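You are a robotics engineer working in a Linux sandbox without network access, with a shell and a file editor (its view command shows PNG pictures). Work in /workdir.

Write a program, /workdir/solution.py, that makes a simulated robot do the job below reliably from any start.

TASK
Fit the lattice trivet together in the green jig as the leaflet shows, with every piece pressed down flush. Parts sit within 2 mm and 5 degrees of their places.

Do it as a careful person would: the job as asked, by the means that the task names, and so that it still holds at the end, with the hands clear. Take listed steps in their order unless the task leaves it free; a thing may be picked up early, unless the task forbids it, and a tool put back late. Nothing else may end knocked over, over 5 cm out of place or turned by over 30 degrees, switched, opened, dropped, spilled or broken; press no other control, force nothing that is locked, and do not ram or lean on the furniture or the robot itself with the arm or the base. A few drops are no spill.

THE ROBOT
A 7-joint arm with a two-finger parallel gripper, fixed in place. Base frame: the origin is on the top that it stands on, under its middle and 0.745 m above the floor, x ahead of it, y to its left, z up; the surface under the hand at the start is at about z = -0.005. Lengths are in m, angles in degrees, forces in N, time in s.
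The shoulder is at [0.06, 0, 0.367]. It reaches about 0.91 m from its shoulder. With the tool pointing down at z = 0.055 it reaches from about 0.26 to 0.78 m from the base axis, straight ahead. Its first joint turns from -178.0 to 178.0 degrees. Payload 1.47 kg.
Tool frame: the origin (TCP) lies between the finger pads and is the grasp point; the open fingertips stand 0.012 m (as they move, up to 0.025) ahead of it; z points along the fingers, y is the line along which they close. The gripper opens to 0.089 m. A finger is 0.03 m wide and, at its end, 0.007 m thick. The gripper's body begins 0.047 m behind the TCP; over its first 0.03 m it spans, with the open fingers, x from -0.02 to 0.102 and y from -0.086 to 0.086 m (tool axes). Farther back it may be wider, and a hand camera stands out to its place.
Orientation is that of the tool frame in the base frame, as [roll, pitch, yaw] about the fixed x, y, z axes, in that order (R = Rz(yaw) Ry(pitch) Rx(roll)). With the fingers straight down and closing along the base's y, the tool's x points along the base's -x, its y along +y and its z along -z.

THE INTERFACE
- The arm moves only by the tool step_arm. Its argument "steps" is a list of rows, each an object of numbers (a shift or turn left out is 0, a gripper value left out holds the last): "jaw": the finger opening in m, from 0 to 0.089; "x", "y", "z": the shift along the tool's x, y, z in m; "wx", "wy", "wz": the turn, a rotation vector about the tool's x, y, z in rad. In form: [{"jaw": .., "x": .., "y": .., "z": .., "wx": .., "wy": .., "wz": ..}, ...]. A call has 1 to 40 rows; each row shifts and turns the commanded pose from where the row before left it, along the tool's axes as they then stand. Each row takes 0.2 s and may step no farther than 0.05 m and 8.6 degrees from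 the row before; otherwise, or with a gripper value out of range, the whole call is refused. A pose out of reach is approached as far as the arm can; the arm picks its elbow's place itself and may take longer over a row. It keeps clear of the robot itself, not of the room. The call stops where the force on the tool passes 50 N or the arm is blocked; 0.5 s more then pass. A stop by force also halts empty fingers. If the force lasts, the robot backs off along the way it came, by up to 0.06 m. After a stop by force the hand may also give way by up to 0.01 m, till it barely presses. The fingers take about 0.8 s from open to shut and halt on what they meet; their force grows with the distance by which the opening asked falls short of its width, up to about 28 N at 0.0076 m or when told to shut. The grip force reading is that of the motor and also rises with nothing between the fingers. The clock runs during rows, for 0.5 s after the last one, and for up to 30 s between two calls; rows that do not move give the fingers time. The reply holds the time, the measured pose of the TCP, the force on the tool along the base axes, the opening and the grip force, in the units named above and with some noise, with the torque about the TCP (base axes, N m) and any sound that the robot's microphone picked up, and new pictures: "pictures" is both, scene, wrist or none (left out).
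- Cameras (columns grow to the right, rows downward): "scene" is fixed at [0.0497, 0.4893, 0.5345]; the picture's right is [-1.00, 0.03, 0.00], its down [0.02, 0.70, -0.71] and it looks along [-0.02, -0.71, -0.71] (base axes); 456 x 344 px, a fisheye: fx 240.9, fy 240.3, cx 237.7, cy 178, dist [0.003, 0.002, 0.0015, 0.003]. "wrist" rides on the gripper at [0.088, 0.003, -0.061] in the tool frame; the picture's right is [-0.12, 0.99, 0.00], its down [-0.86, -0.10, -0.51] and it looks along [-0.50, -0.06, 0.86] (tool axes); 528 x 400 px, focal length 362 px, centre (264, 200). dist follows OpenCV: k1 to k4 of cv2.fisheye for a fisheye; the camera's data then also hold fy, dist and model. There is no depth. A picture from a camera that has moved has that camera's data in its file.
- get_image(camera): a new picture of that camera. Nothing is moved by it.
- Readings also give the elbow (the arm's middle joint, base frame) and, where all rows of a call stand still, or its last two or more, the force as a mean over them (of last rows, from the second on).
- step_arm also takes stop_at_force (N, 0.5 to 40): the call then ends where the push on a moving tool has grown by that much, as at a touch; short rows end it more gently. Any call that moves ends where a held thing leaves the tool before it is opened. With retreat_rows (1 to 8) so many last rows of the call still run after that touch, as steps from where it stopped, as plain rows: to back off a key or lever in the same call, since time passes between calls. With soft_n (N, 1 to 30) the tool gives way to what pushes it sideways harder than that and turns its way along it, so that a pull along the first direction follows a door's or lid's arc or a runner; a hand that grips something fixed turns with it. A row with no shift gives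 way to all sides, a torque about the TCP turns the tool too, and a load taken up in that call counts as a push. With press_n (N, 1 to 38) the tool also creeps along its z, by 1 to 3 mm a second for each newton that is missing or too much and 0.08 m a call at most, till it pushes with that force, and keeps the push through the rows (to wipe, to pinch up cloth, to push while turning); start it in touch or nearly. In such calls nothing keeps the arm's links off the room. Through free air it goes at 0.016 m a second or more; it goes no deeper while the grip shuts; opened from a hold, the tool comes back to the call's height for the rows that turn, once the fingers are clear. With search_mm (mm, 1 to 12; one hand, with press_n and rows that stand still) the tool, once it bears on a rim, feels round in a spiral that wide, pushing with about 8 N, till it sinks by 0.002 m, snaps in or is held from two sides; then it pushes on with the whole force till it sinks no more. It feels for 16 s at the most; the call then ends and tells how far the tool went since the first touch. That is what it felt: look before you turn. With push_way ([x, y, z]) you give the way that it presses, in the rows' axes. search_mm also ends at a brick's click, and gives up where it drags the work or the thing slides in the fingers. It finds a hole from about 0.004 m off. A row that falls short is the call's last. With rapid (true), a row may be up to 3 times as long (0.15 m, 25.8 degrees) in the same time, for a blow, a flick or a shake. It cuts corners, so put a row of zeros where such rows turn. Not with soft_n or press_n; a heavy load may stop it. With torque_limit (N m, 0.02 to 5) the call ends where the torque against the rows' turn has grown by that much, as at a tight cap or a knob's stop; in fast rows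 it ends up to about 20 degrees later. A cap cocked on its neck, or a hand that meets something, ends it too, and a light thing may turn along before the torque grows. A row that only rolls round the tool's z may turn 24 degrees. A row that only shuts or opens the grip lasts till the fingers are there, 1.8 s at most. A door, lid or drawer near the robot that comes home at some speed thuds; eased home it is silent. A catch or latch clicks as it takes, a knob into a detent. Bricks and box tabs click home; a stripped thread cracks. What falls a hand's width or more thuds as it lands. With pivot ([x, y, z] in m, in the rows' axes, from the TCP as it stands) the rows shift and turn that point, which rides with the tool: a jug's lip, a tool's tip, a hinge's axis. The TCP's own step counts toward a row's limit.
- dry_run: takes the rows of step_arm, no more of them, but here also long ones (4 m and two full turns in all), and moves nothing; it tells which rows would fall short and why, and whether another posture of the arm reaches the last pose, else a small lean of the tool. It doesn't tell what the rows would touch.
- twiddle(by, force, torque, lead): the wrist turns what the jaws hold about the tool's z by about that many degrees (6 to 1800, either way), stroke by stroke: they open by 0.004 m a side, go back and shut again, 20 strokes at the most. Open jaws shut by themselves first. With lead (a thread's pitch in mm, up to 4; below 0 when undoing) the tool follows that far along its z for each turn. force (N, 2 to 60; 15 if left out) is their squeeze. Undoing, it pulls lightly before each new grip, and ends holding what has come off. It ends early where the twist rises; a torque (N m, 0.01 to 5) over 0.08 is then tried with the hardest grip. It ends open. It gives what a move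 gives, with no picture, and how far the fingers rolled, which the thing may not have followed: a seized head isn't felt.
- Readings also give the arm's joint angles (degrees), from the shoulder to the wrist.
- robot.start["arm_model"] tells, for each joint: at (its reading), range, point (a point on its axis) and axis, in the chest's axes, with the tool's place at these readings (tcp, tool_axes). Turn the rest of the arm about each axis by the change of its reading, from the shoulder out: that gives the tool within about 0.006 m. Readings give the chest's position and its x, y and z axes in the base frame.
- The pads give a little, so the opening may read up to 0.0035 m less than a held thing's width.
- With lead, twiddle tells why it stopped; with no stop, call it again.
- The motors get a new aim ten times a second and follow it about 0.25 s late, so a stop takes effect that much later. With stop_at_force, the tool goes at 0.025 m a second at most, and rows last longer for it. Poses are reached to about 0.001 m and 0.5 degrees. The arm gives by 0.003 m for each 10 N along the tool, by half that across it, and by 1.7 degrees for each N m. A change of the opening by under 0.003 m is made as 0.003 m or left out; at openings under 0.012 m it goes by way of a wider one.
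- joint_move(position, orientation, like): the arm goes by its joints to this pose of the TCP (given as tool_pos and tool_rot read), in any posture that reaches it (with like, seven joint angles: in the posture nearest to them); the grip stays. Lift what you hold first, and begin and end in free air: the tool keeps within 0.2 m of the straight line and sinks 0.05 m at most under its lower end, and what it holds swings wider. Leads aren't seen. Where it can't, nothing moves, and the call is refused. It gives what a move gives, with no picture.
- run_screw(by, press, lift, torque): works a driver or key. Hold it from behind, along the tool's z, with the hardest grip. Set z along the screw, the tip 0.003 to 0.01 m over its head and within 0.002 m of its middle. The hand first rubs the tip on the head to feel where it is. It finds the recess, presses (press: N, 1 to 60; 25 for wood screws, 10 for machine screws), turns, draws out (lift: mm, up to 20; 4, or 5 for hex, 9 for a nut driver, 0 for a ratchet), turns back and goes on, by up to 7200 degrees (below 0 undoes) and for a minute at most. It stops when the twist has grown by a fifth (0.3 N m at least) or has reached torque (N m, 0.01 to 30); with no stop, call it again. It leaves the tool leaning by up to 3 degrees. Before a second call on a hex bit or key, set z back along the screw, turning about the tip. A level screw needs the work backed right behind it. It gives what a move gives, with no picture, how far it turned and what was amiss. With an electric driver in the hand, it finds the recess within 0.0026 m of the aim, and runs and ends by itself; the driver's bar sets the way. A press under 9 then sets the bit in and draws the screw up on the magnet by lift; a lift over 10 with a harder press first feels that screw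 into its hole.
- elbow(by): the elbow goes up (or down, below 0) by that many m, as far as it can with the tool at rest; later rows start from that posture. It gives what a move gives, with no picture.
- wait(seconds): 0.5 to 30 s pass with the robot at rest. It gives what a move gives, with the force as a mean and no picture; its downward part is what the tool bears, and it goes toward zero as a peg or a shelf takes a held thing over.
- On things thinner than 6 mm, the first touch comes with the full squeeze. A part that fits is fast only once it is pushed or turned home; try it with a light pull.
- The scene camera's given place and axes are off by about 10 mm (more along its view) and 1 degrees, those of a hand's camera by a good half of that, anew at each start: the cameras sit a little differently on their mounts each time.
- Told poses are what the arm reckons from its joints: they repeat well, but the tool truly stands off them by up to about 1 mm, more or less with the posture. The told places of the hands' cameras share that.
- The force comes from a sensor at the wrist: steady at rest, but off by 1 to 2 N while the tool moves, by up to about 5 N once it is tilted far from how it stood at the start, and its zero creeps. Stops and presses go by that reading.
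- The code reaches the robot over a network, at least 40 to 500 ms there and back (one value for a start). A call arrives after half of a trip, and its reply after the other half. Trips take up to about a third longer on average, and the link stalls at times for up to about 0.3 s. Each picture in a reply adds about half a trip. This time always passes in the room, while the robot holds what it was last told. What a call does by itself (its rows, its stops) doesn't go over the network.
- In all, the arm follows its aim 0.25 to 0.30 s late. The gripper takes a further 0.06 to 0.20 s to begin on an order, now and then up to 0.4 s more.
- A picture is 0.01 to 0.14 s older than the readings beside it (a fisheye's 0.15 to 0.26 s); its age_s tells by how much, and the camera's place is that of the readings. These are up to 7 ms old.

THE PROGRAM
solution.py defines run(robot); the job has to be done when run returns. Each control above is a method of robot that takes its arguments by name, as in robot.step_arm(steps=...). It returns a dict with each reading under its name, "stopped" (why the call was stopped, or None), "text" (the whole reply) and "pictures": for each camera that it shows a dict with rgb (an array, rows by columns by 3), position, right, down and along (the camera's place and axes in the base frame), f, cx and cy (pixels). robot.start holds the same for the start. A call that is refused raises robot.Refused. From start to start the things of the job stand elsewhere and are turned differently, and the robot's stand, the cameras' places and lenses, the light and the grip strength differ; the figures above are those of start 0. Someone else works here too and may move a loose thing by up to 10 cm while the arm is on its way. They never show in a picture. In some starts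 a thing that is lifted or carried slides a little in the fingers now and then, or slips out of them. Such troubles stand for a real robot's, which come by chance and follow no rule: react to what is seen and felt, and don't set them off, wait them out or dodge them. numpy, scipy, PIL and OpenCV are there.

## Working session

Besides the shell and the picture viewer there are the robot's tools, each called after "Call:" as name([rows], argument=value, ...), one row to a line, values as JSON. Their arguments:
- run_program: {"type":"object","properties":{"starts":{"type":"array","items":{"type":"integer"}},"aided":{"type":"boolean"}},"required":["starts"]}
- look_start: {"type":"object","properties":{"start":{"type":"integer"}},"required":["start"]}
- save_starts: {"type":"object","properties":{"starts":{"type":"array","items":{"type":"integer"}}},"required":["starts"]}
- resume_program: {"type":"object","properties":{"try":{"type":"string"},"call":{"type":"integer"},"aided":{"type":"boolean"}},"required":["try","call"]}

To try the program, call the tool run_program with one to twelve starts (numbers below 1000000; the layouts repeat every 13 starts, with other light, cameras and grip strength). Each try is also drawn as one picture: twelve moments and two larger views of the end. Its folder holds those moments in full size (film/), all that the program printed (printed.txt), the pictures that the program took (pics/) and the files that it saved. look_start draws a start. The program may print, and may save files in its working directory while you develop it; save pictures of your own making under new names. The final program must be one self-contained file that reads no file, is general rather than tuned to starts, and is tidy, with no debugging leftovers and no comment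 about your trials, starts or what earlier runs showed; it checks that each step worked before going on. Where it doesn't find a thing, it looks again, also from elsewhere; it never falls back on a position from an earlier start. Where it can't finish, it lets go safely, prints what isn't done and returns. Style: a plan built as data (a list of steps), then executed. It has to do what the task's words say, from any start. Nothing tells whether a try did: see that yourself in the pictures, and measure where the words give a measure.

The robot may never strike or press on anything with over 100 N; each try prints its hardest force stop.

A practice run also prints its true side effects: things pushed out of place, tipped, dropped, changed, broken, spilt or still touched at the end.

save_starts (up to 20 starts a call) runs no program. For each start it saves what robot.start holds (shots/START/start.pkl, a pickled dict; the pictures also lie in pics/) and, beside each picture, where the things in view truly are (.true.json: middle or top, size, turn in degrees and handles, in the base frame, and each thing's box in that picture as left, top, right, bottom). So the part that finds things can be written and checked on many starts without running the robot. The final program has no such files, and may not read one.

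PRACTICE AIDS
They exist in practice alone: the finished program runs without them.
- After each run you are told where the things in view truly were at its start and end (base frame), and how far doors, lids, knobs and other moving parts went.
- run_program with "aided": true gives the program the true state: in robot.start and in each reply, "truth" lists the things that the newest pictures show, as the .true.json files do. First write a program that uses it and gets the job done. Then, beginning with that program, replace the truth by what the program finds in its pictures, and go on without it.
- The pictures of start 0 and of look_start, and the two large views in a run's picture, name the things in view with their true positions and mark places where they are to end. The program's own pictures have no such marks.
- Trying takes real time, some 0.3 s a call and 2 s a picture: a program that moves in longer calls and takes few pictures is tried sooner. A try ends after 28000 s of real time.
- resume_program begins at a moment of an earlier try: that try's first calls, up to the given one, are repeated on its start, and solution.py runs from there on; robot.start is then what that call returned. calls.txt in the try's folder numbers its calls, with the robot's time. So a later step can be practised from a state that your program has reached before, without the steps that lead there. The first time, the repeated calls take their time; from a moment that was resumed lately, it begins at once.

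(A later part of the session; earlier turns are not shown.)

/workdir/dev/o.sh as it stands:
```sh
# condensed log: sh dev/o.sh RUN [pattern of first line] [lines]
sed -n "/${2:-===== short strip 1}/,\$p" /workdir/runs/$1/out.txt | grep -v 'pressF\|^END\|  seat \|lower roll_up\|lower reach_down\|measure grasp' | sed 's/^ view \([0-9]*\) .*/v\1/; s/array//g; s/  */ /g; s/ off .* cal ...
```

```bash
cd /workdir; cat dev/p3_arm.py
```

```text
# ---------------------------------------------------------------- the arm

class Setback(Exception):
    """A step didn't work; the message tells what was seen or felt."""


class Arm:
    """Moves the tool between poses of the base frame and keeps the newest readings."""

    def __init__(self, robot):
        self.robot = robot
        self.read(robot.start)
        self.mount = inv(self.pose) @ told_pose(robot.start["pictures"]["wrist"])
        self.mount_error = np.eye(4)

    def read(self, reply, aim=None):
        """Takes in a reply; `aim` is the commanded pose where a push keeps the tool off it."""
        self.pose = frame(*reply["tool_pos"], *reply["tool_rot"])
        self.aim = self.pose if aim is None or reply["stopped"] else aim
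        self.force = np.array(reply["ft_force"], float)
        self.torque = np.array(reply["torque"], float)
        self.width, self.squeeze = reply["width"], reply["grip_force"]
        self.stopped = reply["stopped"]

    def view(self):
        """A picture, taken once the tool stands still."""
        for _ in range(8):
            before = self.pose
            self.read(self.robot.step_arm(steps=[{}]))
            if norm(apply(self.pose - before, 0.2 * np.eye(3)), axis=1).max() < 0.8 * MM:
                break
        picture = self.robot.get_image(camera="wrist")["pictures"]["wrist"]
        return View(picture, self.width, self.mount, self.mount_error)

    def jaws(self, opening):
        self.read(self.robot.step_arm(steps=[{"jaw": float(min(opening, WIDE_OPEN))}]), self.aim)

    def rows(self, goals, stride):
        """Rows for step_arm that lead through the goals on straight lines."""
        rows, pose = [], self.aim
        for goal in goals:
            way = goal[:3, 3] - pose[:3, 3]
            turn = Rotation.from_matrix(pose[:3, :3].T @ goal[:3, :3]).as_rotvec()
            count = int(max(norm(way) / stride, norm(turn) / min(0.14, 6 * stride))) + 1
            for done in range(count):
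                axes = pose[:3, :3] @ Rotation.from_rotvec(turn * done / count).as_matrix()
                numbers = np.r_[axes.T @ way, turn] / count
                rows.append(dict(zip(("x", "y", "z", "wx", "wy", "wz"), numbers.tolist())))
            pose = goal
        return rows

    def move(self, *goals, stride=40 * MM, **options):
        """Goes through the goals and comes to rest; True unless the arm was stopped."""
        rows = self.rows(goals, stride) + [{}] * 3
        for first in range(0, len(rows), 40):
            self.read(self.robot.step_arm(steps=rows[first:first + 40], **options))
            if self.stopped:
                return False
        return True

    def go(self, *goals, **options):
        """A move that has to arrive."""
        if not self.move(*goals, **options):
            raise Setback(f"the arm stopped: {self.stopped}")
        if norm((self.pose - goals[-1])[:3, 3]) > 8 * MM:
            raise Setback("the arm fell short of its goal")

    def way(self, goal):
        """Poses that lead up, across and down to the goal, keeping the camera off the robot's side."""
        low, high = sorted((self.pose[2, 3], goal[2, 3]))
        level = min(high, low + 50 * MM)
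        way = [frame(z=max(0.0, level - pose[2, 3])) @ pose for pose in (self.pose, goal)]
        swing = [wrap(heading(pose) - bearing(pose)) for pose in way]
        if abs(swing[0] - swing[1]) > 100:
            middle = frame(*(way[0] + way[1])[:3, 3] / 2)
            way.insert(1, middle @ frame(yaw=bearing(middle) + np.mean(swing)) @ DOWN)
        return way + [goal]

    def travel(self, goal, **options):
        self.go(*self.way(goal), **options)

    def rise(self, level):
        self.move(frame(z=max(0.0, level - self.pose[2, 3])) @ self.pose)

    def swing_to(self, goal):
        """Goes by the joints to a pose in free air, with the elbow up; True if it got there."""
        way = bearing(goal @ frame(z=-WRIST[1]))
        posture = np.array([way, 20, 0, 110, 0, 50, wrap(way - heading(goal))])
        try:
            self.read(self.robot.joint_move(position=goal[:3, 3].tolist(), orientation=angles(goal).tolist(),
                                            like=posture.tolist()))
        except self.robot.Refused:
            return False
        return not self.stopped

    def look(self, target, distance, swing=0, lean=10, roll=0):
        """A view of the target from a distance; the tool leans otherwise where it has to."""
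        self.rise(0.12)
        if self.width < WIDE_OPEN - 3 * MM:
            self.jaws(WIDE_OPEN)
        for more in sorted(range(-40, 60, 5), key=abs):
            tool = frame(yaw=bearing(target) + swing, roll=roll) @ frame(pitch=-lean - more) @ DOWN
            camera = tool @ self.mount @ self.mount_error
            tool[:3, 3] = target[:3, 3] - apply(camera, [0, -0.1 * distance, distance])
            if in_reach(tool) and self.swing_to(tool):
                return self.view()
        raise Setback("the camera couldn't be brought where it was needed")

    def press(self, force):
        """Creeps along the fingers till they push with `force`, giving way sideways."""
        for stage in np.linspace(min(force, 7), force, int(force / 12) + 1):
            self.read(self.robot.step_arm(steps=[{}] * 6, press_n=float(stage), soft_n=2))

    def shove(self, force):
        """Creeps along the tool's y till it pushes with `force`."""
        self.read(self.robot.step_arm(steps=[{}] * 24, press_n=force, push_way=[0, 1, 0]))

    def lower(self, goal, force, home=np.inf):
        """Sinks toward the goal and past it till it pushes with `force`: the height then left.

        The aim gives way to sideways forces. Higher than `home` it taps a few times more,
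        so that a chamfer can lead it in."""
        free, give, taps = self.force, np.zeros(3), 0
        height = self.aim[2, 3] - goal[2, 3]
        while True:
            push, left = self.force - free, self.pose[2, 3] - goal[2, 3]
            taps += push[2] > force
            if left < -4 * MM or taps > 3 or push[2] > force and left < home:
                return left
            if push[2] > 1.5 or taps:
                give += np.clip(0.2 * push, -1, 1) * MM
            height += 1.5 * MM if push[2] > force else -1.5 * MM
            aim = frame(give[0], give[1], height) @ goal
            self.read(self.robot.step_arm(steps=self.rows([aim], 5 * MM)), aim)
            if self.stopped or self.pose[2, 3] - aim[2, 3] > 30 * MM:
                raise Setback(f"the arm didn't sink: {self.stopped}")
```

```bash
cd /workdir; cat dev/p4_job.py
```

```text
# ---------------------------------------------------------------- the plan

@dataclass(eq=False)
class Step:
    """One piece: where its top belongs in the jig at size 1, and where along it to press."""
    name: str
    kind: str
    seat: np.ndarray
    presses: tuple = (PITCH / 2, -PITCH / 2)


def make_plan():
    """The leaflet's order: short strips, long strips across them, then a diamond of diagonals."""
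    plan = [Step(f"short strip {n}", "short", frame(k * PITCH, 0, HEIGHT, yaw=90))
            for n, k in enumerate((-1, 0, 1), 1)]
    plan += [Step(f"long strip {n}", "long", frame(0, k * PITCH, HEIGHT))
             for n, k in enumerate((0, -1, 1), 1)]
    plan += [Step(f"diagonal {n}", "diagonal", frame(a * PITCH / 2, b * PITCH / 2, HEIGHT, yaw=-45 * a * b), (0.0,))
             for n, (a, b) in enumerate(product((1, -1), (-1, 1)), 1)]
    return plan


@dataclass
class Handling:
    grips: tuple    # (place along the piece, most lean in degrees), the best first
    depth: float    # of the fingertips under its top
    rim: float      # how far over its seat it meets the rim of its place
    home: float     # how far over its seat it is surely in
    push: float     # the force that feels it in
    hop: float      # how far it is lifted between two tries


HANDLING = {
    "short": Handling(((0.0, 20), (-PITCH / 2, 36)), 9.5 * MM, 6 * MM, 2.8 * MM, 4.5, 8 * MM),
    "long": Handling(((PITCH / 2, 16), (-PITCH / 2, 26), (-1.46 * PITCH, 36)), 10 * MM, HEIGHT, 6 * MM, 7, 4 * MM),
    "diagonal": Handling(((0.0, 24),), 8 * MM, HEIGHT, 9 * MM, 4.5, 8 * MM),
}
# Shifts along and across a piece, in mm, that are tried in turn while it lands on the rim.
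FEELS = [(0, 0)] + sorted(product(np.arange(-2, 3) * 1.2, (-1, 0, 1)), key=lambda s: np.hypot(s[0], 1.8 * s[1]))
# The lean and roll of the tool for three views that together tell heights.
SURVEY = ((36, -22), (36, 22), (0, 0))
BENCH = 42 * MM     # how far from the plate a fallen piece is laid down
ATTEMPTS = 12


# ---------------------------------------------------------------- the job

class Job:
    def __init__(self, robot):
        self.arm = Arm(robot)
        self.jig, self.size = None, 1.0
        self.done = []
        self.last_seen, self.colour = {}, {}
        self.holder_drawn = False
        self.before = None

    # Finding the jig.

    def find_jig(self):
        arm = self.arm
        ahead = bearing(arm.pose)
        for turn in (0, -40, 40, 80, -80, -120, 120):
            with suppress(Setback):
                arm.rise(0.33)
                place = frame(SHOULDER_AT[0], yaw=ahead + turn) @ frame(x=0.58)
                score, jig, _ = spot_jig(arm.look(place, 0.52, lean=36))
                if score > 0.6 and self.measure_jig(jig):
                    return
        raise Setback("the green jig wasn't found")

    def measure_jig(self, jig):
        """Measures the jig and the camera's mount from several sides; True if the views agree."""
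        arm = self.arm
        views = [arm.look(jig, 0.45, lean=20)]
        score, jig, size = spot_jig(views[0])
        if score < 0.6:
            return False
        error = np.eye(4)
        for distance, swing, lean in ((0.27, -25, 15), (0.26, -80, 0), (0.17, 0, 0), (0.22, 90, 0)):
            jig, size, error, _ = calibrate(views, jig, size, error)
            views.append(arm.look(jig, distance, swing, lean))
        jig, size, error, support = calibrate(views, jig, size, error)
        if support < 0.9:
            return False
        jig = frame(z=self.press_on(outward(jig), 8, 12 * MM)) @ jig
        jig, self.size, arm.mount_error, support = calibrate(views, jig, size, error, 0.02 * MM)
        self.jig = jig if apply(inv(jig), SHOULDER_AT)[1] > 0 else jig @ frame(yaw=180)
        return support > 0.9

    def seat(self, step):
        return outward(self.jig @ scaled(self.size) @ step.seat @ scaled(1 / self.size))

    def box(self, kind, pose):
        """The room that a piece takes, just short of its top."""
        half = np.array([LENGTH[kind] + 2 * MM, THICK + 2 * MM, HEIGHT - 3 * MM]) * self.size / 2
        return pose @ frame(z=-HEIGHT * self.size / 2), half

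    # Finding pieces.

    def measure(self, view, kind, pose, spread, reaches=(3, 2, 1), boxes=()):
        """A piece's pose, refined within `spread` (x, y, z in mm, pitch, yaw), and the fit."""
        def moved(v):
            return pose @ frame(*v[:3] * MM, 0, *v[3:])

        fit = fit_outlines([(view, kind)], lambda v: [inv(view.camera) @ moved(v) @ scaled(self.size)],
                           spread, reaches, boxes)
        return moved(fit.values), fit

    def sightings(self, view, kind, around, half):
        """Rough poses of pieces of a kind that stand in a holder."""
        level = self.jig[2, 3] + (HOLDER_FLOOR + HEIGHT - PLATE_TOP) * self.size
        around = frame(*around[:2, 3], level)
        found = spot_pieces(view, kind, self.size, around, half)
        rivals = spot_pieces(view, "long", self.size, around, half) if kind == "short" else []
        return [outward(pose) for score, pose in found if self.beside_jig(pose)
                and not any(other > score and apart(pose, at) < 30 * MM for other, at in rivals)]

    def beside_jig(self, pose):
        """Whether a place is neither on the jig nor behind it, where the leaflet's drawings are."""
        x, y, _ = apply(inv(self.jig), pose[:3, 3])
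        return (abs(x) > PLATE[0] or y > PLATE[1]) and y > -0.2

    def upright(self, view, kind, pose):
        """The exact pose of an upright piece that a view shows near `pose`, if there is one."""
        pose, fit = self.measure(view, kind, pose, (3, 2, 0.3, 0, 2), (5, 3, 2, 1))
        if fit.count < 0.45 * len(OUTLINE[kind][0]) or fit.support < 0.7 or fit.ends < 0.45:
            return None
        spine = apply(pose, np.outer(np.linspace(-0.4, 0.4, 21), [LENGTH[kind], 0, 0]))
        self.colour[kind] = np.log(np.median(view.colours(view.project(spine)[None])[0], 0) + 8)
        return pose

    def standing(self, kind, top):
        """Looks for an upright piece at `top` or a little farther along: its pose, if there is one."""
        view = self.arm.look(top, 0.24)
        for along in (0, -7, 7, -14, 14, -21, 21):
            piece = self.upright(view, kind, outward(top @ frame(along * MM)))
            if piece is not None:
                upside_down = kind == "long" and self.measure(view, "short", piece, (1, 0, 0, 0, 0))[1].ends > 0.5
                return None if upside_down else piece
        return None

    def leads(self, kind):
        """Places worth a close look: where the kind was last seen, then what wider views show."""
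        if kind in self.last_seen:
            yield self.last_seen[kind]
        for way in (20, 160, 90, -30, -150):
            place = self.jig @ frame(yaw=way) @ frame(x=0.22)
            yield from self.sightings(self.arm.look(place, 0.45, lean=20), kind, place, 0.36)[:3]

    def find(self, kind):
        """The loose pieces of a kind that stand together, the nearest to the robot first."""
        for place in self.leads(kind):
            view = self.arm.look(place, 0.26)
            pieces = [self.upright(view, kind, pose) for pose in self.sightings(view, kind, place, 0.22)]
            pieces = [pose for pose in pieces if pose is not None]
            if pieces:
                self.last_seen[kind] = frame(*np.mean(pieces, 0)[:3, 3])
                return sorted(pieces, key=radius)
        raise Setback("no such piece was found")

    # Handling a piece.

    def grip(self, piece, grips, depth):
        """The tool's pose, in a piece's frame, for the first of the grips that is in reach."""
        for along, most in grips:
            for lean in sorted(range(-most, most + 1, 2), key=abs):
                tips = FINGER * np.sin(np.radians(abs(lean))) - depth * self.size
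                grip = frame(along * self.size, 0, tips, pitch=-lean) @ DOWN @ frame(z=-TIP)
                if in_reach(piece @ grip):
                    return grip
        raise Setback("the piece is out of reach")

    def holding(self, width=THICK):
        return abs(self.arm.width - width * self.size) < 3 * MM and self.arm.squeeze > 5

    def grasp(self, kind, piece):
        """Shuts the fingers on an upright piece: its pose in the tool's frame."""
        arm = self.arm
        grip = self.grip(piece, HANDLING[kind].grips, HANDLING[kind].depth)
        arm.jaws(28 * MM)
        arm.travel(frame(z=45 * MM) @ piece @ grip)
        piece, fit = self.measure(arm.view(), kind, piece, (3, 2, 0.3, 0, 2))
        if fit.support < 0.5 or fit.ends < 0.3:
            raise Setback("the piece isn't where it was seen")
        arm.go(frame(z=16 * MM) @ piece @ grip)
        arm.go(piece @ grip, stride=4 * MM, stop_at_force=6)
        arm.jaws(0)
        if not self.holding():
            raise Setback(f"the fingers shut to {arm.width / MM:.1f} mm")
        hold = inv(arm.pose) @ piece
        return frame(hold[0, 3], 0, hold[2, 3], 180, angles(hold)[1], 0)

    def let_go(self):
        """Eases off, opens the fingers a little and lifts them clear."""
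        arm = self.arm
        arm.move(arm.pose)
        arm.jaws(max(arm.width + 5.5 * MM, 11 * MM))
        arm.move(frame(z=45 * MM) @ arm.pose, stride=10 * MM)

    def back_off(self):
        """Puts down what the fingers still hold, and lifts them clear."""
        if self.holding() or self.holding(HEIGHT):
            self.arm.move(frame(z=-0.1) @ self.arm.pose, stride=3 * MM, stop_at_force=3)
        self.let_go()

    def draw_holder(self, strips):
        """Draws the long strips' holder a little nearer, by its nearest strip."""
        self.grasp("long", strips[0])
        self.holder_drawn = True
        middle = self.last_seen["long"]
        turn = np.clip(wrap(bearing(middle) - heading(strips[0])) / 4, -16, 16)
        self.last_seen["long"] = frame(*self.jig[:3, 1] * 32 * MM) @ middle
        self.arm.move(self.last_seen["long"] @ frame(yaw=turn) @ inv(middle) @ self.arm.pose,
                      stride=3 * MM, stop_at_force=10)
        self.let_go()

    def take_new(self, kind):
        """Grasps the next piece in its holder, having noted how things look before it moves."""
        pieces = self.find(kind)
        easy = frame(-PITCH / 2, pitch=-16) @ DOWN @ frame(z=-TIP)
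        if kind == "long" and not self.holder_drawn and not in_reach(pieces[-1] @ easy):
            self.draw_holder(pieces)
            pieces = self.find(kind)
        bench = self.bench(0, 0)
        area = frame(*(0.45 * pieces[0] + 0.35 * self.jig + 0.2 * bench)[:2, 3], bench[2, 3])
        views = self.survey(area)
        hold = self.grasp(kind, pieces[0])
        self.before = area, views, pieces[0]
        return hold

    def sight_seat(self, view, step, held):
        """The seat as the jig and the strips in it show it from just above."""
        seat = self.seat(step)
        things = [("jig", self.jig)] + [(s.kind, self.seat(s)) for s in self.done]
        boxes = [self.box(kind, pose) for kind, pose in things[1:] + [(step.kind, held)]]

        def moved(v):
            return seat @ frame(*v[:3] * MM, yaw=v[3])

        def poses(v):
            return [inv(view.camera) @ moved(v) @ inv(seat) @ pose @ scaled(self.size) for _, pose in things]

        fit = fit_outlines([(view, kind) for kind, _ in things], poses, (1, 1, 0.5, 0.3), (1.9, 1), boxes)
        return moved(fit.values)

    def insert(self, step, hold):
        """Carries the held piece over its seat and feels it in."""
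        arm, how = self.arm, HANDLING[step.kind]
        over = frame(z=28 * MM) @ self.seat(step) @ inv(hold)
        arm.go(frame(z=12 * MM) @ arm.pose, stride=4 * MM)
        arm.travel(over, stride=25 * MM)
        view = arm.view()
        if not self.holding():
            raise Setback("the piece slipped out of the fingers")
        held, _ = self.measure(view, "held " + step.kind, view.tool @ hold, (0, 0.3, 0, 0, 0.2), (2, 1))
        hold, seat = inv(view.tool) @ held, self.sight_seat(view, step, held)
        arm.go(frame(z=how.rim * self.size + 5 * MM) @ seat @ inv(hold), stride=8 * MM)

        def feel(along, across, home):
            goal = seat @ frame(along * MM, across * MM) @ inv(hold)
            arm.go(frame(z=arm.pose[2, 3] - goal[2, 3] - 1.2 * MM) @ goal)
            return arm.lower(goal, how.push, home)

        slid = 0.0
        for tries, shift in enumerate(FEELS):
            if feel(*shift, how.home + slid) < how.home + slid:
                return
            arm.go(frame(z=how.hop + MM) @ arm.pose, stride=4 * MM)
            if step.kind != "diagonal" and not tries:
                # A touch on the rim tells how far the strip has slid down in the fingers.
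                arm.go(frame(z=how.rim * self.size + 10 * MM) @ seat @ inv(hold), stride=4 * MM)
                slid = max(0.0, feel(7, 10, np.inf) - how.rim * self.size)
                arm.go(frame(z=5 * MM) @ arm.pose)
        self.set_down(hold, self.bench(BENCH, HEIGHT))
        raise Setback("the piece didn't go into its place")

    def press_on(self, spot, force, room=7 * MM):
        """Presses a spot with the shut fingertips: how far over the spot they come to rest."""
        arm = self.arm
        goal = spot @ frame(z=TIP) @ DOWN
        if arm.width > 2 * MM:
            arm.jaws(0)
        arm.travel(frame(z=room) @ goal)
        arm.press(force)
        height = arm.pose[2, 3] - goal[2, 3]
        arm.move(frame(z=room + force * GIVE) @ arm.pose)
        return height

    def press_home(self, step):
        """Presses a piece down, with the fingertips across it, and makes sure by touch that it is flush."""
        for along in step.presses:
            spot = outward(self.seat(step) @ frame(x=along * self.size, yaw=90))
            height = self.press_on(spot, 20)
            if height > MM:
                height = self.press_on(spot, 36)
            if not -2.5 * MM < height < 1.5 * MM:
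                raise Setback(f"its top is {height / MM:+.1f} mm off flush")

    def seated(self, view, step):
        boxes = [self.box(s.kind, self.seat(s)) for s in self.done if s is not step]
        seat = self.seat(step)
        piece, fit = self.measure(view, step.kind, seat, (2, 1, 0.5, 0.5, 1), (2, 1), boxes)
        return fit.support > (0.45 if step.kind == "diagonal" else 0.72) and apart(piece, seat) < 2.5 * MM

    # Getting back a piece that has fallen.

    def bench(self, gap, height):
        """A place over the bare table, before the side of the jig's plate that faces the robot."""
        return self.jig @ frame(0, (PLATE[1] + gap) * self.size, (height - PLATE_TOP) * self.size)

    def survey(self, area):
        return [self.arm.look(area, 0.5, 0, lean, roll) for lean, roll in SURVEY]

    def find_stray(self, kind):
        """Where the piece lies that was last taken, unless it is back in its holder."""
        area, views, slot = self.before
        if self.standing(kind, slot) is not None:
            return None
        return spot_stray(list(zip(views, self.survey(area))), self.colour[kind], LENGTH[kind] * self.size, area)

    def reach_down(self, piece, along, opening):
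        """Sinks the fingertips past the axis of a piece, or onto what is in the way: the height left."""
        arm = self.arm
        spot = frame(*apply(piece, [along, 0, 0]), yaw=heading(piece))
        goal = spot @ self.grip(spot, ((0.0, 36),), 0)
        arm.rise(self.jig[2, 3] + 40 * MM + TIP)
        arm.jaws(opening)
        arm.travel(frame(z=self.jig[2, 3] + 40 * MM - spot[2, 3]) @ goal)
        arm.move(frame(z=MM) @ goal, stride=2.5 * MM, stop_at_force=4)
        left = arm.lower(goal, 2)
        arm.move(frame(z=0.5 * MM) @ arm.pose)
        return left

    def pinch(self, piece, along=0.0, opening=28 * MM):
        """Lifts a piece, on whatever face it lies: its middle in the tool's frame, if it came along."""
        arm = self.arm
        if self.reach_down(piece, along, opening) < 5 * MM:
            arm.jaws(0)
        grip = arm.pose
        arm.move(frame(z=20 * MM) @ grip, stride=4 * MM, stop_at_force=8)
        if self.holding() or self.holding(HEIGHT):
            return inv(grip) @ piece
        if 2 * MM < arm.width < opening - 3 * MM:
            arm.move(grip, stride=4 * MM, stop_at_force=4)
            self.let_go()
        return None

    def draw_clear(self, piece):
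        """Draws a piece, under the shut fingertips, away from what an open finger lands on."""
        arm = self.arm
        self.reach_down(piece, 0.0, 28 * MM)
        free = arm.torque
        arm.lower(frame(z=-2 * MM) @ arm.pose, 5)
        away = -np.sign((arm.torque - free) @ piece[:3, 0]) * piece[:3, 1]
        arm.go(frame(z=20 * MM) @ arm.pose)
        self.reach_down(piece, 0.0, 0)
        arm.lower(frame(z=-2 * MM) @ arm.pose, 2)
        arm.move(frame(*away * 36 * MM) @ arm.aim, stride=3 * MM, stop_at_force=8)

    def bring_down(self, hold, place):
        """Carries the held piece over a place and sinks it till it touches the table."""
        arm = self.arm
        if hold is None:
            raise Setback("the fingers didn't get hold of the piece")
        goal = place @ inv(hold)
        level = max(arm.pose[2, 3], goal[2, 3] + 44 * MM)
        arm.go(frame(z=level - arm.pose[2, 3]) @ arm.pose, stride=8 * MM)
        arm.travel(frame(z=10 * MM) @ goal, stride=20 * MM)
        arm.lower(frame(z=-2 * MM) @ goal, 2)

    def set_down(self, hold, place):
        self.bring_down(hold, place)
        self.let_go()

    def grip_deeper(self, hold):
        """Stands a diagonal on the table, and steadies it with the fingers while they take a new grip."""
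        arm = self.arm
        self.bring_down(hold, self.bench(BENCH, HEIGHT / 2))
        arm.jaws(11 * MM)
        arm.move(frame(z=-3 * MM) @ arm.pose)
        arm.jaws(0)
        return inv(arm.pose) @ self.bench(BENCH, HEIGHT)

    def lay_flat(self):
        """Tips a piece that stands before the plate onto its face."""
        self.reach_down(self.bench(BENCH - 16 * MM, HEIGHT), 0.0, 0)
        self.arm.move(frame(*self.jig[:3, 1] * 20 * MM) @ self.arm.pose, stride=2 * MM, stop_at_force=5)

    def turn_notches(self, kind):
        """Lays a flat strip so that its lower edge is toward the plate; a half turn takes two grips."""
        flat = self.bench(BENCH, THICK / 2)
        side = notched_side(self.arm.look(flat, 0.24, lean=20), kind, self.size, self.bench(BENCH, THICK))
        if side is None:
            raise Setback("the piece isn't seen where it was laid")
        if (side > 0) != (kind == "short"):
            turned = self.bench(72 * MM, THICK / 2) @ frame(yaw=30)
            self.set_down(self.pinch(flat), turned @ frame(yaw=180))
            self.set_down(self.pinch(turned), flat)

    def roll_up(self):
        """Pushes a flat strip against the plate's side and rolls it up on edge with the fingertips."""
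        arm = self.arm
        width, turns = HEIGHT * self.size, np.radians(np.arange(0, 89, 4))
        inward = (width - 1.4 * MM) * (1 - np.cos(turns)) - (THICK - 1.6 * MM) * np.sin(turns)
        upward = (width - 2.4 * MM) * np.sin(turns)
        tips = self.bench(BENCH + 26 * MM, 0) @ frame(z=TIP) @ DOWN
        arm.jaws(0)
        arm.travel(frame(z=30 * MM) @ tips)
        arm.go(frame(z=4 * MM) @ tips, stride=6 * MM)
        tips = frame(z=arm.lower(tips, 2) + 0.8 * MM) @ tips
        arm.go(frame(z=3 * MM) @ tips)
        arm.go(tips)
        arm.shove(5.5)
        arm.move(*[arm.pose @ frame(0, y, -z) for y, z in zip(inward, upward)], stop_at_force=15)
        arm.move(frame(z=30 * MM) @ arm.pose, stride=3 * MM)

    def lean_up(self):
        """Takes a flat diagonal by its ends, turns it nearly upright and leans it on the plate's side."""
        arm = self.arm
        length = LENGTH["diagonal"]
        self.reach_down(self.bench(BENCH - 6 * MM, 0) @ frame(yaw=-90), 0.0, length * self.size + 18 * MM)
        # The fingers lengthen as they shut, and they hold the low ends only with their tips on the table.
        for lift, room in ((3 * MM, 10 * MM), (3 * MM, 3 * MM), (0.3 * MM, -3 * MM)):
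            arm.lower(frame(z=-8 * MM) @ arm.pose, 2)
            arm.move(frame(z=lift) @ arm.pose)
            arm.jaws(length * self.size + room)
        hold = inv(arm.pose) @ self.bench(BENCH, THICK / 2) if self.holding(length) else None
        self.set_down(hold, self.bench(THICK, HEIGHT / 2) @ frame(roll=-68))

    def stand_up(self, kind):
        """Puts the piece that lies flat before the plate on edge, and lifts it by its faces."""
        if kind != "diagonal":
            self.turn_notches(kind)
        for put_on_edge in [self.lean_up] if kind == "diagonal" else [self.roll_up] * 3:
            put_on_edge()
            hold = self.pinch(self.bench(THICK / 2, 13 * MM), opening=18 * MM)
            if self.holding():
                return hold @ frame(z=-4 * MM)
        raise Setback("the piece couldn't be stood on edge")

    def take_stray(self, kind, stray):
        """Brings a fallen piece to the bare table, stands it up there and grasps it anew."""
        for share in (0, -0.25, 0.25, -0.43, 0.43):
            hold = self.pinch(stray, share * LENGTH[kind])
            if hold is not None:
                break
        else:
            self.draw_clear(stray)
            raise Setback("the fingers found no hold where the piece lay")
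        if self.holding(HEIGHT):
            self.set_down(hold, self.bench(BENCH, THICK / 2))
            hold = self.stand_up(kind)
            if kind == "diagonal":
                return self.grip_deeper(hold)
        self.set_down(hold, self.bench(BENCH, HEIGHT / 2))
        piece = self.standing(kind, self.bench(BENCH, HEIGHT))
        if piece is None:
            self.lay_flat()
            raise Setback("the piece isn't seen standing the right way up")
        return self.grasp(kind, piece)

    # A whole step.

    def fit_piece(self, step):
        stray = self.find_stray(step.kind) if self.before else None
        self.insert(step, self.take_new(step.kind) if stray is None else self.take_stray(step.kind, stray))
        self.let_go()
        if not self.seated(self.arm.view(), step):
            raise Setback("it isn't seen in its place")

    def carry_out(self, step):
        self.before = None
        for _ in range(ATTEMPTS):
            try:
                if not (self.before and self.seated(self.arm.look(self.seat(step), 0.2, lean=20), step)):
                    self.fit_piece(step)
                self.press_home(step)
            except Setback as setback:
                print(f"{step.name}: {setback}")
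                self.back_off()
            else:
                self.done.append(step)
                return
        raise Setback(f"{step.name} couldn't be fitted")

    def inspect(self):
        """Looks at the whole trivet; pieces that seem amiss are pressed and looked at once more."""
        view = self.arm.look(self.jig, 0.26)
        for step in [step for step in self.done if not self.seated(view, step)]:
            self.done.remove(step)
            self.press_home(step)
            if not self.seated(self.arm.look(self.seat(step), 0.2, lean=20), step):
                raise Setback(f"{step.name} isn't seen in its place")
            self.done.append(step)


def run(robot):
    plan = make_plan()
    job = Job(robot)
    try:
        job.find_jig()
        for step in plan:
            job.carry_out(step)
        job.inspect()
        print("The trivet is fitted together and pressed flush.")
    except (Setback, robot.Refused) as setback:
        job.back_off()
        print(f"Stopped: {setback}. Not done: {', '.join(s.name for s in plan if s not in job.done)}.")
```

```bash
cd /workdir; cat dev/harness.py; ls runs | tail -12; sh dev/o.sh 054_start5 "===== long strip 1" 90
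```

```text
# ======== development harness ========
import sys,pickle,time,traceback
_run=run
#CONF
NM={'short':'short trivet strip','long':'long trivet strip','diagonal':'pale diagonal'}
class Spy:
    def __init__(s,r): s.r=r;s.start=r.start;s.Refused=r.Refused;s.last=r.start;s.truth=r.start.get('truth');s.n=0;s.clock=0;s.drop=None
    def __getattr__(s,n):
        def f(**k):
            cut=False
            if n=='step_arm' and s.drop is not None and sys._getframe(3).f_code.co_name=='travel' and sys._getframe(4).f_code.co_name=='insert':
                st=[dict(x) for x in k['steps']];i=int(s.drop*(len(st)-1));st[i]['jaw']=0.02;k['steps']=st[:i+3];print('   INJECT',s.drop,'call',s.n);s.drop=None;cut=True
            r=getattr(s.r,n)(**k);s.n+=1
            if cut: r['stopped']='injected drop'
            if 'clock' in r: s.clock=r['clock'];s.last=r
            if r.get('truth') is not None and n=='get_image': s.truth=r['truth']
            for l in r['text'].split('\n'):
                if any(w in l for w in ('sound','heard','click','thud','short','stopped')) and 'as was asked' not in l: print('   !!',s.n,l[:110])
            return r
        return f
def run(robot):
    real=sys.stdout;sys.stdout=open('out.txt','w',buffering=1);np.set_printoptions(suppress=True,precision=2,linewidth=200)
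    spy=Spy(robot);LOG=[];J=[]
    def hook(cls,name,after):
        g=getattr(cls,name,None)
        if g is None: return
        def f(self,*a,**k):
            r=g(self,*a,**k);after(self,r,*a,**k);return r
        setattr(cls,name,f)
    def tr(kind,pose):
        L=[t for t in spy.truth or [] if t['name']==NM[kind.split()[-1]]]
        if not L: return ''
        t=min(L,key=lambda t:norm(t['centre']-pose[:3,3]))
        return 'TRUE %s yaw %.0f tilt %s'%((apply(inv(pose),t['centre'])*1e3+[0,0,9*J[0].size]).round(1),wrap(t['yaw']-heading(pose),180),t.get('tilt'))
    def onview(arm,v):
        v.n=len(LOG);d=dict(v.__dict__);d['rgb']=d['rgb'].astype(np.uint8);LOG.append((d,spy.truth,spy.n))
        print(' view',v.n,'call',spy.n,'t',spy.clock,spy.last['joint angles'])
    hook(Arm,'view',onview)
    hook(Job,'__init__',lambda s,r,*a:J.append(s))
    hook(Job,'measure',lambda s,r,v,kind,*a,**k:print('  measure',sys._getframe(2).f_code.co_name,kind,r[1].values,'sup %.2f ends %.2f n %d'%(r[1].support,r[1].ends,r[1].count),tr(kind,r[0])))
    hook(Job,'sight_seat',lambda s,r,v,step,*a:print('  seat',(inv(s.seat(step))@r)[:3,3]*1e3,'%.2f'%heading(inv(s.seat(step))@r)))
    hook(Job,'grasp',lambda s,r,*a,**k:print('  hold',r[:3,3]*1e3,angles(r),'w',s.arm.width,spy.last['grip_force'],'call',spy.n))
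    hook(Job,'measure_jig',lambda s,r,*a:print('  jig',r,None if s.jig is None else (s.jig[:3,3]*1e3,heading(s.jig)),s.size,s.arm.mount_error[:3,3]*1e3,angles(s.arm.mount_error)))
    hook(Arm,'lower',lambda s,r,goal,f,*a,**k:print('  lower',sys._getframe(2).f_code.co_name,f,'left %.1f'%(r*1e3),'off',frame(yaw=heading(goal))[:2,:2].T@(s.pose-goal)[:2,3]*1e3,'F',frame(yaw=heading(goal))[:3,:3].T@s.force,'T',frame(yaw=heading(goal))[:3,:3].T@spy.last['torque'],'call',spy.n))
    hook(Arm,'press',lambda s,r,f:print('  pressF',f,s.force))
    hook(Job,'pinch',lambda s,r,*a,**k:print('  pinch',r is not None and (r[:3,3]*1e3,angles(r)),'w',s.arm.width,'call',spy.n))
    hook(Job,'stand_up',lambda s,r,k:print('  tipped call',spy.n))
    hook(Job,'draw_clear',lambda s,r,p:print('  drawn call',spy.n))
    EXTRA=[]
    def onstray(s,r,kind):
        EXTRA.append(dict(kind=kind,area=s.before[0],before=[v.n for v in s.before[1]],after=list(range(len(LOG)-len(SURVEY),len(LOG))),colour=s.colour[kind],done=len(s.done)))
        print('  stray',None if r is None else ((inv(s.jig)@r)[:3,3]*1e3,angles(inv(s.jig)@r),tr(kind,r@frame(z=9*MM*s.size))))
    hook(Job,'find_stray',onstray)
    hook(Job,'press_on',lambda s,r,spot,f,*a:print('  press',f,'%.1f'%(r*1e3),'call',spy.n))
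    global calibrate,spot_jig,notched_side
    n0=notched_side
    def notched_side(*a):
        r=n0(*a);print('  side',r);return r
    c0,s0=calibrate,spot_jig
    def calibrate(*a):
        r=c0(*a);print('  cal',r[0][:3,3]*1e3,'%.4f sup %.2f'%(r[1],r[3]),r[2][:3,3]*1e3);return r
    def spot_jig(*a):
        r=s0(*a);print('  spot %.2f'%r[0],r[1][:3,3]*1e3);return r
    g=Job.carry_out
    rng=np.random.default_rng(int(robot.start['pictures']['wrist']['rgb'].sum())+SEED)
    def co(s,step):
        k=len(s.done)
        if k>=LAST: return
        print('=====',step.name,'call',spy.n);u=rng.random();spy.drop=u if k in DROPS else None;return g(s,step)
    Job.carry_out=co
    try: _run(spy)
    except Exception: traceback.print_exc(file=sys.stdout)
    j=J[0]
    if j.jig is not None:
        for s in make_plan(): print('END',s.name,tr(s.kind,j.seat(s)))
    print('cpu',time.process_time())
    pickle.dump(dict(log=LOG,extra=EXTRA,jig=j.jig,size=j.size,error=j.arm.mount_error),open('log.pkl','wb'))
    sys.stdout=real
    print(''.join(l for l in open('out.txt') if l[0] not in ' =Ec' and 'injected' not in l))
051_start125
051_start126
051_start129
051_start132
051_start134
052_start121
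053_start121
054_start10
054_start121
054_start3
054_start5
054_start8
===== long strip 1 call 206
v29 v30  measure upright long [ 0.67 0.19 -0.28 0. -0.12] sup 1.00 ends 1.00 n 124 TRUE [-1.2 -0.4 0.5] yaw -1 tilt 0
 measure upright long [ 0.6 1.15 -0.26 0. -0.13] sup 0.98 ends 1.00 n 124 TRUE [-1.1 0.1 0.5] yaw -1 tilt 0
 measure upright long [ 0.34 0.83 -0.25 -0. -0.16] sup 0.97 ends 1.00 n 124 TRUE [-1.9 -0.5 0.5] yaw -1 tilt 0
v31 v32 v33 v34  hold [-23.61 0. 13.31] [180. -9.9 0. ] w 0.0055 27.5 call 235
 INJECT 0.997120988382169 call 236
long strip 1: the arm stopped: injected drop
v35  measure seated long [ 0.02 -1.34 -0. -0.01 0.26] sup 0.42 ends 0.00 n 124 TRUE [-1.1 7.1 11.4] yaw -0 tilt 90
v36  measure upright long [-0.01 -0.51 0.06 0. -1. ] sup 0.40 ends 0.00 n 124 TRUE [ -0.3 -42. 0.5] yaw 0 tilt 0
 measure upright long [-0.01 -0.38 0.06 0. -0.98] sup 0.40 ends 0.00 n 124 TRUE [ 6.6 -42. 0.5] yaw 0 tilt 0
 measure upright long [-0.01 -0.6 0.06 0. -0.98] sup 0.40 ends 0.00 n 124 TRUE [ -7.4 -42. 0.5] yaw 0 tilt 0
 measure upright long [-0.01 -0.28 0.07 0. -0.96] sup 0.40 ends 0.00 n 124 TRUE [ 13.6 -42. 0.5] yaw 0 tilt 0
 measure upright long [-0.02 -0.74 0.05 0. -1.01] sup 0.40 ends 0.00 n 124 TRUE [-14.3 -42. 0.5] yaw 0 tilt 0
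 measure upright long [-2.45 -0.14 0.09 0. -0.98] sup 0.40 ends 0.50 n 124 TRUE [ 23.1 -42. 0.5] yaw 0 tilt 0
 measure upright long [-0.02 -0.85 0.07 0. -0.96] sup 0.42 ends 0.00 n 117 TRUE [-21.4 -42. 0.5] yaw 0 tilt 0
v37 v38 v39  stray (([ 0.74, 2.67, 12.68]), ([ 0. , -0.42, 0.36]), 'TRUE [-1.7 3.1 7.2] yaw -0 tilt 90')
 pinch False w 0.0276 call 269
 pinch False w 0.0276 call 277
 pinch (([-44.2 , -0.74, 29.92]), ([180. , 0.42, 0.02])) w 0.0173 call 285
 lower bring_down 2 left -4.5 call 298
v40  side -1
 pinch False w 0.0 call 327
 pinch False w 0.0 call 346
 pinch (([-0.76, 0.84, 24.35]), ([-180. , -0.1 , -0.23])) w 0.0055 call 365
 tipped call 365
 lower bring_down 2 left 1.7 call 375
v41  measure upright long [-0.01 0.25 -0.01 0. 0.57] sup 0.81 ends 0.00 n 124 TRUE [ 7. 0.6 -0.2] yaw -0 tilt 180
 measure upright long [-0. 0.18 -0.01 0. 0.57] sup 0.77 ends 0.00 n 124 TRUE [14. 0.6 -0.2] yaw -0 tilt 180
 measure upright long [-0.28 0.31 -0.01 0. 0.57] sup 0.90 ends 0.50 n 124 TRUE [ 0.3 0.6 -0.3] yaw -0 tilt 180
 measure standing short [0.95 0. 0. 0. 0. ] sup 0.83 ends 0.41 n 112 TRUE [ -9.6 -130.4 10.7] yaw 89 tilt 0
v42  hold [-24.29 0. 14.62] [180. 0. 0.] w 0.0055 27.0 call 391
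v43  measure insert held long [0. 0.03 0. 0. 0.4 ] sup 0.88 ends 0.00 n 34 TRUE [-0. 0.3 -0.2] yaw -1 tilt 180
 lower feel 7 left 8.4 call 415
 lower feel 7 left 17.2 call 426
 lower feel 7 left 8.5 call 446
 lower feel 7 left 8.3 call 460
 lower feel 7 left 8.5 call 474
 lower feel 7 left 8.1 call 488
 lower feel 7 left 8.3 call 502
 lower feel 7 left 8.2 call 517
 lower feel 7 left 8.2 call 532
 lower feel 7 left 8.2 call 545
 lower feel 7 left 8.3 call 559
 lower feel 7 left 8.1 call 573
 lower feel 7 left 8.2 call 586
 lower feel 7 left 8.3 call 600
 lower feel 7 left 8.2 call 613
 lower feel 7 left 8.3 call 628
 lower feel 7 left 8.2 call 642
 lower bring_down 2 left 1.8 call 653
long strip 1: the piece didn't go into its place
v44  measure seated long [-1.52 -1.19 0.11 -0.21 -0.04] sup 0.47 ends 0.50 n 124 TRUE [ 1. 130.7 -11.7] yaw -1 tilt 180
v45  measure upright long [-0.02 -0.75 0.06 0. -1.01] sup 0.42 ends 0.00 n 124 TRUE [ -0.3 -41.8 0.5] yaw 0 tilt 0
 measure upright long [-0.01 -0.58 0.06 0. -0.99] sup 0.44 ends 0.00 n 124 TRUE [ 6.6 -41.8 0.5] yaw 0 tilt 0
 measure upright long [-0.02 -0.81 0.05 0. -1.01] sup 0.44 ends 0.00 n 124 TRUE [ -7.3 -41.8 0.5] yaw 0 tilt 0
 measure upright long [-0.01 -0.49 0.05 0. -1.02] sup 0.44 ends 0.00 n 124 TRUE [ 13.7 -41.8 0.5] yaw 0 tilt 0
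 measure upright long [-0.02 -1.44 0.02 0. -0.18] sup 0.39 ends 0.00 n 123 TRUE [-14.9 -41.1 0.5] yaw -1 tilt 0
 measure upright long [-0.25 -1.15 -0.01 0. 0.72] sup 0.40 ends 0.50 n 124 TRUE [ 19.6 -41.6 0.6] yaw -2 tilt 0
 measure upright long [-0.02 -1.03 0.07 0. -0.97] sup 0.44 ends 0.00 n 117 TRUE [-21.4 -41.8 0.5] yaw 0 tilt 0
v46 v47 v48  stray (([ 2.82, 127.57, -5.11]), ([ 0. , -0.45, 0.15]), 'TRUE [-3.1 1.9 2. ] yaw -1 tilt 180')
 pinch (([ 0.51, -1.31, 20.01]), ([180. , 0.45, -0.88])) w 0.0055 call 693
 lower bring_down 2 left -0.5 call 704
v49  measure upright long [-0.83 -1.64 -0.25 0. -0. ] sup 0.90 ends 0.50 n 124 TRUE [-1.5 0.6 -0. ] yaw -1 tilt 180
 measure standing short [0.55 0. 0. 0. 0. ] sup 0.83 ends 0.41 n 112 TRUE [ -0.4 -128.5 11. ] yaw 89 tilt 0
v50  hold [-24.69 0. 14.37] [180. 0.2 0. ] w 0.0055 27.1 call 720
v51  measure insert held long [ 0. -0.04 0. 0. 0.41] sup 0.88 ends 0.00 n 33 TRUE [-0.4 0.6 0.7] yaw -0 tilt 180
 lower feel 7 left 8.1 call 744
 lower feel 7 left 16.9 call 757
 lower feel 7 left 7.9 call 777
 lower feel 7 left 7.9 call 791
 lower feel 7 left 7.8 call 804
 lower feel 7 left 7.9 call 818
 lower feel 7 left 7.7 call 832
 lower feel 7 left 7.5 call 846
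 lower feel 7 left 7.6 call 859
 lower feel 7 left 7.5 call 872
 lower feel 7 left 7.6 call 885
 lower feel 7 left 7.6 call 899
 lower feel 7 left 7.3 call 913
 lower feel 7 left 7.2 call 927
 lower feel 7 left 7.3 call 941
 lower feel 7 left 7.2 call 956
 lower feel 7 left 7.2 call 970
 lower bring_down 2 left 0.2 call 982
long strip 1: the piece didn't go into its place
v52  measure seated long [-1.66 -1.04 0. -0.21 -0.03] sup 0.43 ends 0.50 n 124 TRUE [ 3.3 131.3 -11.6] yaw 0 tilt 180
v53  measure upright long [ 0.02 -1.06 0.05 0. 0.82] sup 0.37 ends 0.00 n 124 TRUE [ -1.7 -41.4 0.5] yaw -2 tilt 0
 measure upright long [-0.02 -0.7 0.06 0. -1.01] sup 0.41 ends 0.00 n 124 TRUE [ 6.7 -41.7 0.5] yaw 0 tilt 0
 measure upright long [-0.03 -0.95 0.05 0. -1.03] sup 0.40 ends 0.00 n 124 TRUE [ -7.3 -41.7 0.5] yaw 0 tilt 0
 measure upright long [-5.68 -0.27 0.15 -0. -0.16] sup 0.36 ends 0.50 n 124 TRUE [ 18.7 -42.2 0.4] yaw -1 tilt 0
```

```bash
cd /workdir; cat dev/tv.py dev/show.py dev/lib.py dev/fs.py dev/x15.py; ls runs/054_start5
```

```text
# truth of displaced pieces in the jig frame for given views: tv.py RUN kind v1,v2
exec(open('/workdir/dev/lib.py').read())
j,V=load(sys.argv[1]);print('size',j.size,'wall',96*j.size)
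for k in sys.argv[3].split(','):
    print(k,[((apply(inv(j.jig),t['centre'])*1e3).round(1).tolist(),round(wrap(t['yaw']-heading(j.jig))),t.get('tilt')) for t in V[int(k)].truth if t['name']==NM[sys.argv[2]]])
exec(open('/workdir/dev/lib.py').read())
cols,sc=int(sys.argv[1]),float(sys.argv[2]);ims=[];lab=[]
for a in sys.argv[3:]:
    r,ks=a.split(':');j,V=load(r)
    for k in ks.split(','): ims.append(draw(V[int(k)],sc=sc));lab.append(r+':'+k)
mont(ims,cols,labels=lab)
for f in ('p1_geometry','p2_vision','p3_arm','p4_job'): exec(open(f'/workdir/dev/{f}.py').read())
import pickle,sys,glob,time
np.set_printoptions(suppress=True,precision=2,linewidth=200)
NM={'short':'short trivet strip','long':'long trivet strip','diagonal':'pale diagonal'}
def load(run):
    D=pickle.load(open(f'/workdir/runs/{run}/log.pkl','rb'));V=[]
    for d,t,n in D['log']:
        v=View.__new__(View);v.__dict__.update(d);v.rgb=v.rgb.astype(np.float32);v.truth=t;v.call=n;V.append(v)
    j=Job.__new__(Job);j.jig=D['jig'];j.size=D['size'];j.done=[];j.extra=D.get('extra')
    return j,V
def draw(v,items=(),sc=2,crop=None,gamma=0.8):
    im=(np.clip(v.rgb/255,0,1)**gamma*255).astype(np.uint8)[...,::-1]
    im=cv2.resize(im,None,fx=sc,fy=sc,interpolation=cv2.INTER_CUBIC)
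    for P,c in items:
        for p in (v.project(P) if P.shape[1]==3 else P): cv2.circle(im,tuple(np.round((p+.5)*sc-.5).astype(int).tolist()),1,c,-1)
    if crop: x,y,w,h=[int(k*sc) for k in crop];im=im[y:y+h,x:x+w]
    return np.ascontiguousarray(im)
def mont(ims,cols,out='/tmp/m.png',labels=None):
    h=max(i.shape[0] for i in ims);w=max(i.shape[1] for i in ims);M=np.zeros((-(-len(ims)//cols)*h,cols*w,3),np.uint8)
    for k,i in enumerate(ims):
        y,x=k//cols*h,k%cols*w;M[y:y+i.shape[0],x:x+i.shape[1]]=i
        if labels: cv2.putText(M,str(labels[k]),(x+3,y+14),0,0.5,(255,0,255),1)
    cv2.imwrite(out,M)
import sys,glob,re
for pat in sys.argv[1:]:
  for f in sorted(glob.glob(f'/workdir/runs/{pat}*/out.txt')):
    o=[];sup=[];pr=[]
    for l in open(f):
        w=l.split()
        if l.startswith('====='): o.append('|'+w[1][0]+w[-3]+':')
        if l.startswith('  lower feel'): o.append('%.0f'%float(w[4]))
        if l.startswith('  press '): pr.append(float(w[2]))
    E=[l for l in open(f) if l.startswith('END') and 'TRUE' in l]
    err=[max(abs(float(x)) for x in re.search(r'\[(.*)\]',l)[1].split()) for l in E]
    print(f.split('start')[1][:-8],' '.join(o).replace(': ',':').replace('-0','0'),'press %.1f..%.1f'%(min(pr[1:] or [0]),max(pr[1:] or [0])),'end %.1f'%max(err or [99]))


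def run(robot):
    import re
    np.set_printoptions(suppress=True,precision=1,linewidth=200)
    robot.start['pictures']=robot.get_image(camera='wrist')['pictures']
    job=Job(robot);arm=job.arm;job.jig=np.array(JIG);job.size=SIZE;arm.mount_error=np.array(ERR)
    arm.rise(.2);arm.swing_to(frame(.22,.25,.2,yaw=76)@DOWN)
    def low(x,y,yaw,lean=0,roll=0):
        g=frame(x,y,.018,roll=roll,yaw=yaw)@frame(pitch=-lean)@DOWN@frame(z=-TIP)
        a=arm.rows([frame(z=.15)@g],.05);R=arm.rows([frame(z=.15)@g]+[frame(z=z/100)@g for z in range(14,-1,-1)],.05)
        r=robot.dry_run(steps=R[:40]).get('would fall short')
        if not r: return '  ok '
        n=int(re.search(r'\d+',r)[0])-len(a)
        return '%3d%s%s'%(15-n,'B' if 'body' in r else 'j','+' if 'another posture' in r else '-')
    for w in (.028,.012):
        arm.jaws(w);print('w',w)
        for y in (.23,.207,.18,.14):
            print(y,*[low(x,y,76) for x in (.16,.188,.2,.215,.23,.25)])
        for lean in (0,-14,-26):
            print('lean',lean,'yaw',*[low(.188,.207,a,lean) for a in (-104,0,30,60,76,90,120)],'roll',*[low(.188,.207,76,lean,r) for r in (-10,-5,5,10)])
calls.txt
film
film.png
log.pkl
out.txt
pics
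printed.txt
solution.py
```

```bash
cd /workdir; export OMP_NUM_THREADS=1; python3 dev/tv.py 054_start5 long 39,40,41; python3 dev/show.py 2 1.5 054_start5:40,41; sed -n "/side -1/,/tipped/p" runs/054_start5/out.txt | head -40 | cut -c1-200; cat dev/t10.py
```

```text
size 0.9475126874392948 wall 90.9612179941723
39 [([-1.1, 5.7, 19.9], 0, 90), ([232.8, -9.2, 6.9], -4, 0), ([229.7, -52.1, 6.9], -4, 0)]
40 [([-0.2, 130.5, -9.1], -1, 90), ([232.8, -9.2, 6.9], -4, 0), ([229.7, -52.1, 6.9], -4, 0)]
41 [([7.0, 131.7, -3.1], 0, 180), ([232.8, -9.2, 6.9], -4, 0), ([229.7, -52.1, 6.9], -4, 0)]
  side -1
  lower roll_up 2 left -0.0 off [ 0.04 -0.85] F [-2.07  0.35  5.7 ] T [0.1  0.03 0.01] call 314
  lower reach_down 2 left 0.1 off [0.54 0.15] F [0.27 0.57 2.5 ] T [0.07 0.08 0.02] call 324
  pinch False w 0.0 call 327
  lower roll_up 2 left -0.0 off [ 0.1  -0.35] F [-0.62 -0.13  3.1 ] T [0.09 0.07 0.02] call 333
  lower reach_down 2 left 0.1 off [ 0.45 -0.64] F [-0.44 -0.35  2.7 ] T [0.02 0.1  0.  ] call 343
  pinch False w 0.0 call 346
  lower roll_up 2 left -0.1 off [-0.32  0.3 ] F [-0.89  0.11  2.6 ] T [0.08 0.05 0.01] call 352
  lower reach_down 2 left -0.1 off [0.33 0.08] F [-0.21 -0.08  2.8 ] T [0.05 0.08 0.  ] call 362
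  pinch (array([-0.76,  0.84, 24.35]), array([-180.  ,   -0.1 ,   -0.23])) w 0.0055 call 365
  tipped call 365
  side -1
  lower roll_up 2 left 0.2 off [ 0.22 -0.17] F [0.01 0.1  4.1 ] T [0.   0.03 0.  ] call 1036
  lower reach_down 2 left -0.2 off [ 0.16 -0.51] F [-0.81  0.8   4.7 ] T [-0.05  0.05  0.01] call 1047
  pinch (array([-0.38,  0.79, 24.26]), array([-179.8 ,    0.1 ,   -0.23])) w 0.006 call 1050
  tipped call 1050
  side -1
  lower roll_up 2 left -0.0 off [0.49 0.41] F [-0.95  0.52  4.5 ] T [0.05 0.04 0.02] call 1565
  lower reach_down 2 left -0.0 off [ 0.17 -0.41] F [ 1.29 -0.15  4.8 ] T [-0.06  0.19  0.  ] call 1576
  pinch False w 0.0 call 1579
  lower roll_up 2 left 0.3 off [ 0.74 -0.03] F [-1.35  0.46  6.1 ] T [0.08 0.06 0.02] call 1586
  lower reach_down 2 left -0.1 off [-0.77 -0.7 ] F [-0.6   0.88  3.7 ] T [-0.03  0.05  0.01] call 1596
  pinch False w 0.0 call 1599
  lower roll_up 2 left -0.1 off [ 0.16 -0.66] F [-1.39  0.97  6.  ] T [0.06 0.12 0.  ] call 1606
  lower reach_down 2 left -0.0 off [ 0.26 -0.52] F [-0.35 -0.36  3.2 ] T [-0.03  0.12  0.  ] call 1616
  pinch (array([-0.21,  0.86, 25.05]), array([179.6 ,   0.2 ,  -0.33])) w 0.0055 call 1619
  tipped call 1619
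exec(open('/workdir/dev/lib.py').read())
import re
for f in sorted(glob.glob('/workdir/runs/0[3-5]*/out.txt')):
    run=f.split('/')[-2];j=None
    L=open(f).read().split('\n')
    for i,l in enumerate(L):
        if l.startswith(' view') and ('set_down' in L[i-1] or 'bring_down' in L[i-1]) and 'upright' in L[i+1] and 'diag' not in L[i+1]:
            if j is None: j,V=load(run);j.colour={}
            kind=L[i+1].split()[2];v=V[int(l.split()[1])];top=j.bench(BENCH,HEIGHT)
            for a in (0,-7,7,-14,14,-21,21):
                p=j.upright(v,kind,outward(top@frame(a*MM)))
                if p is not None: break
            print(run[:3]+run[9:],kind[0],a,None if p is None else '%.2f'%j.measure(v,'short',p,(1,0,0,0,0))[1].ends,end='; ')
```

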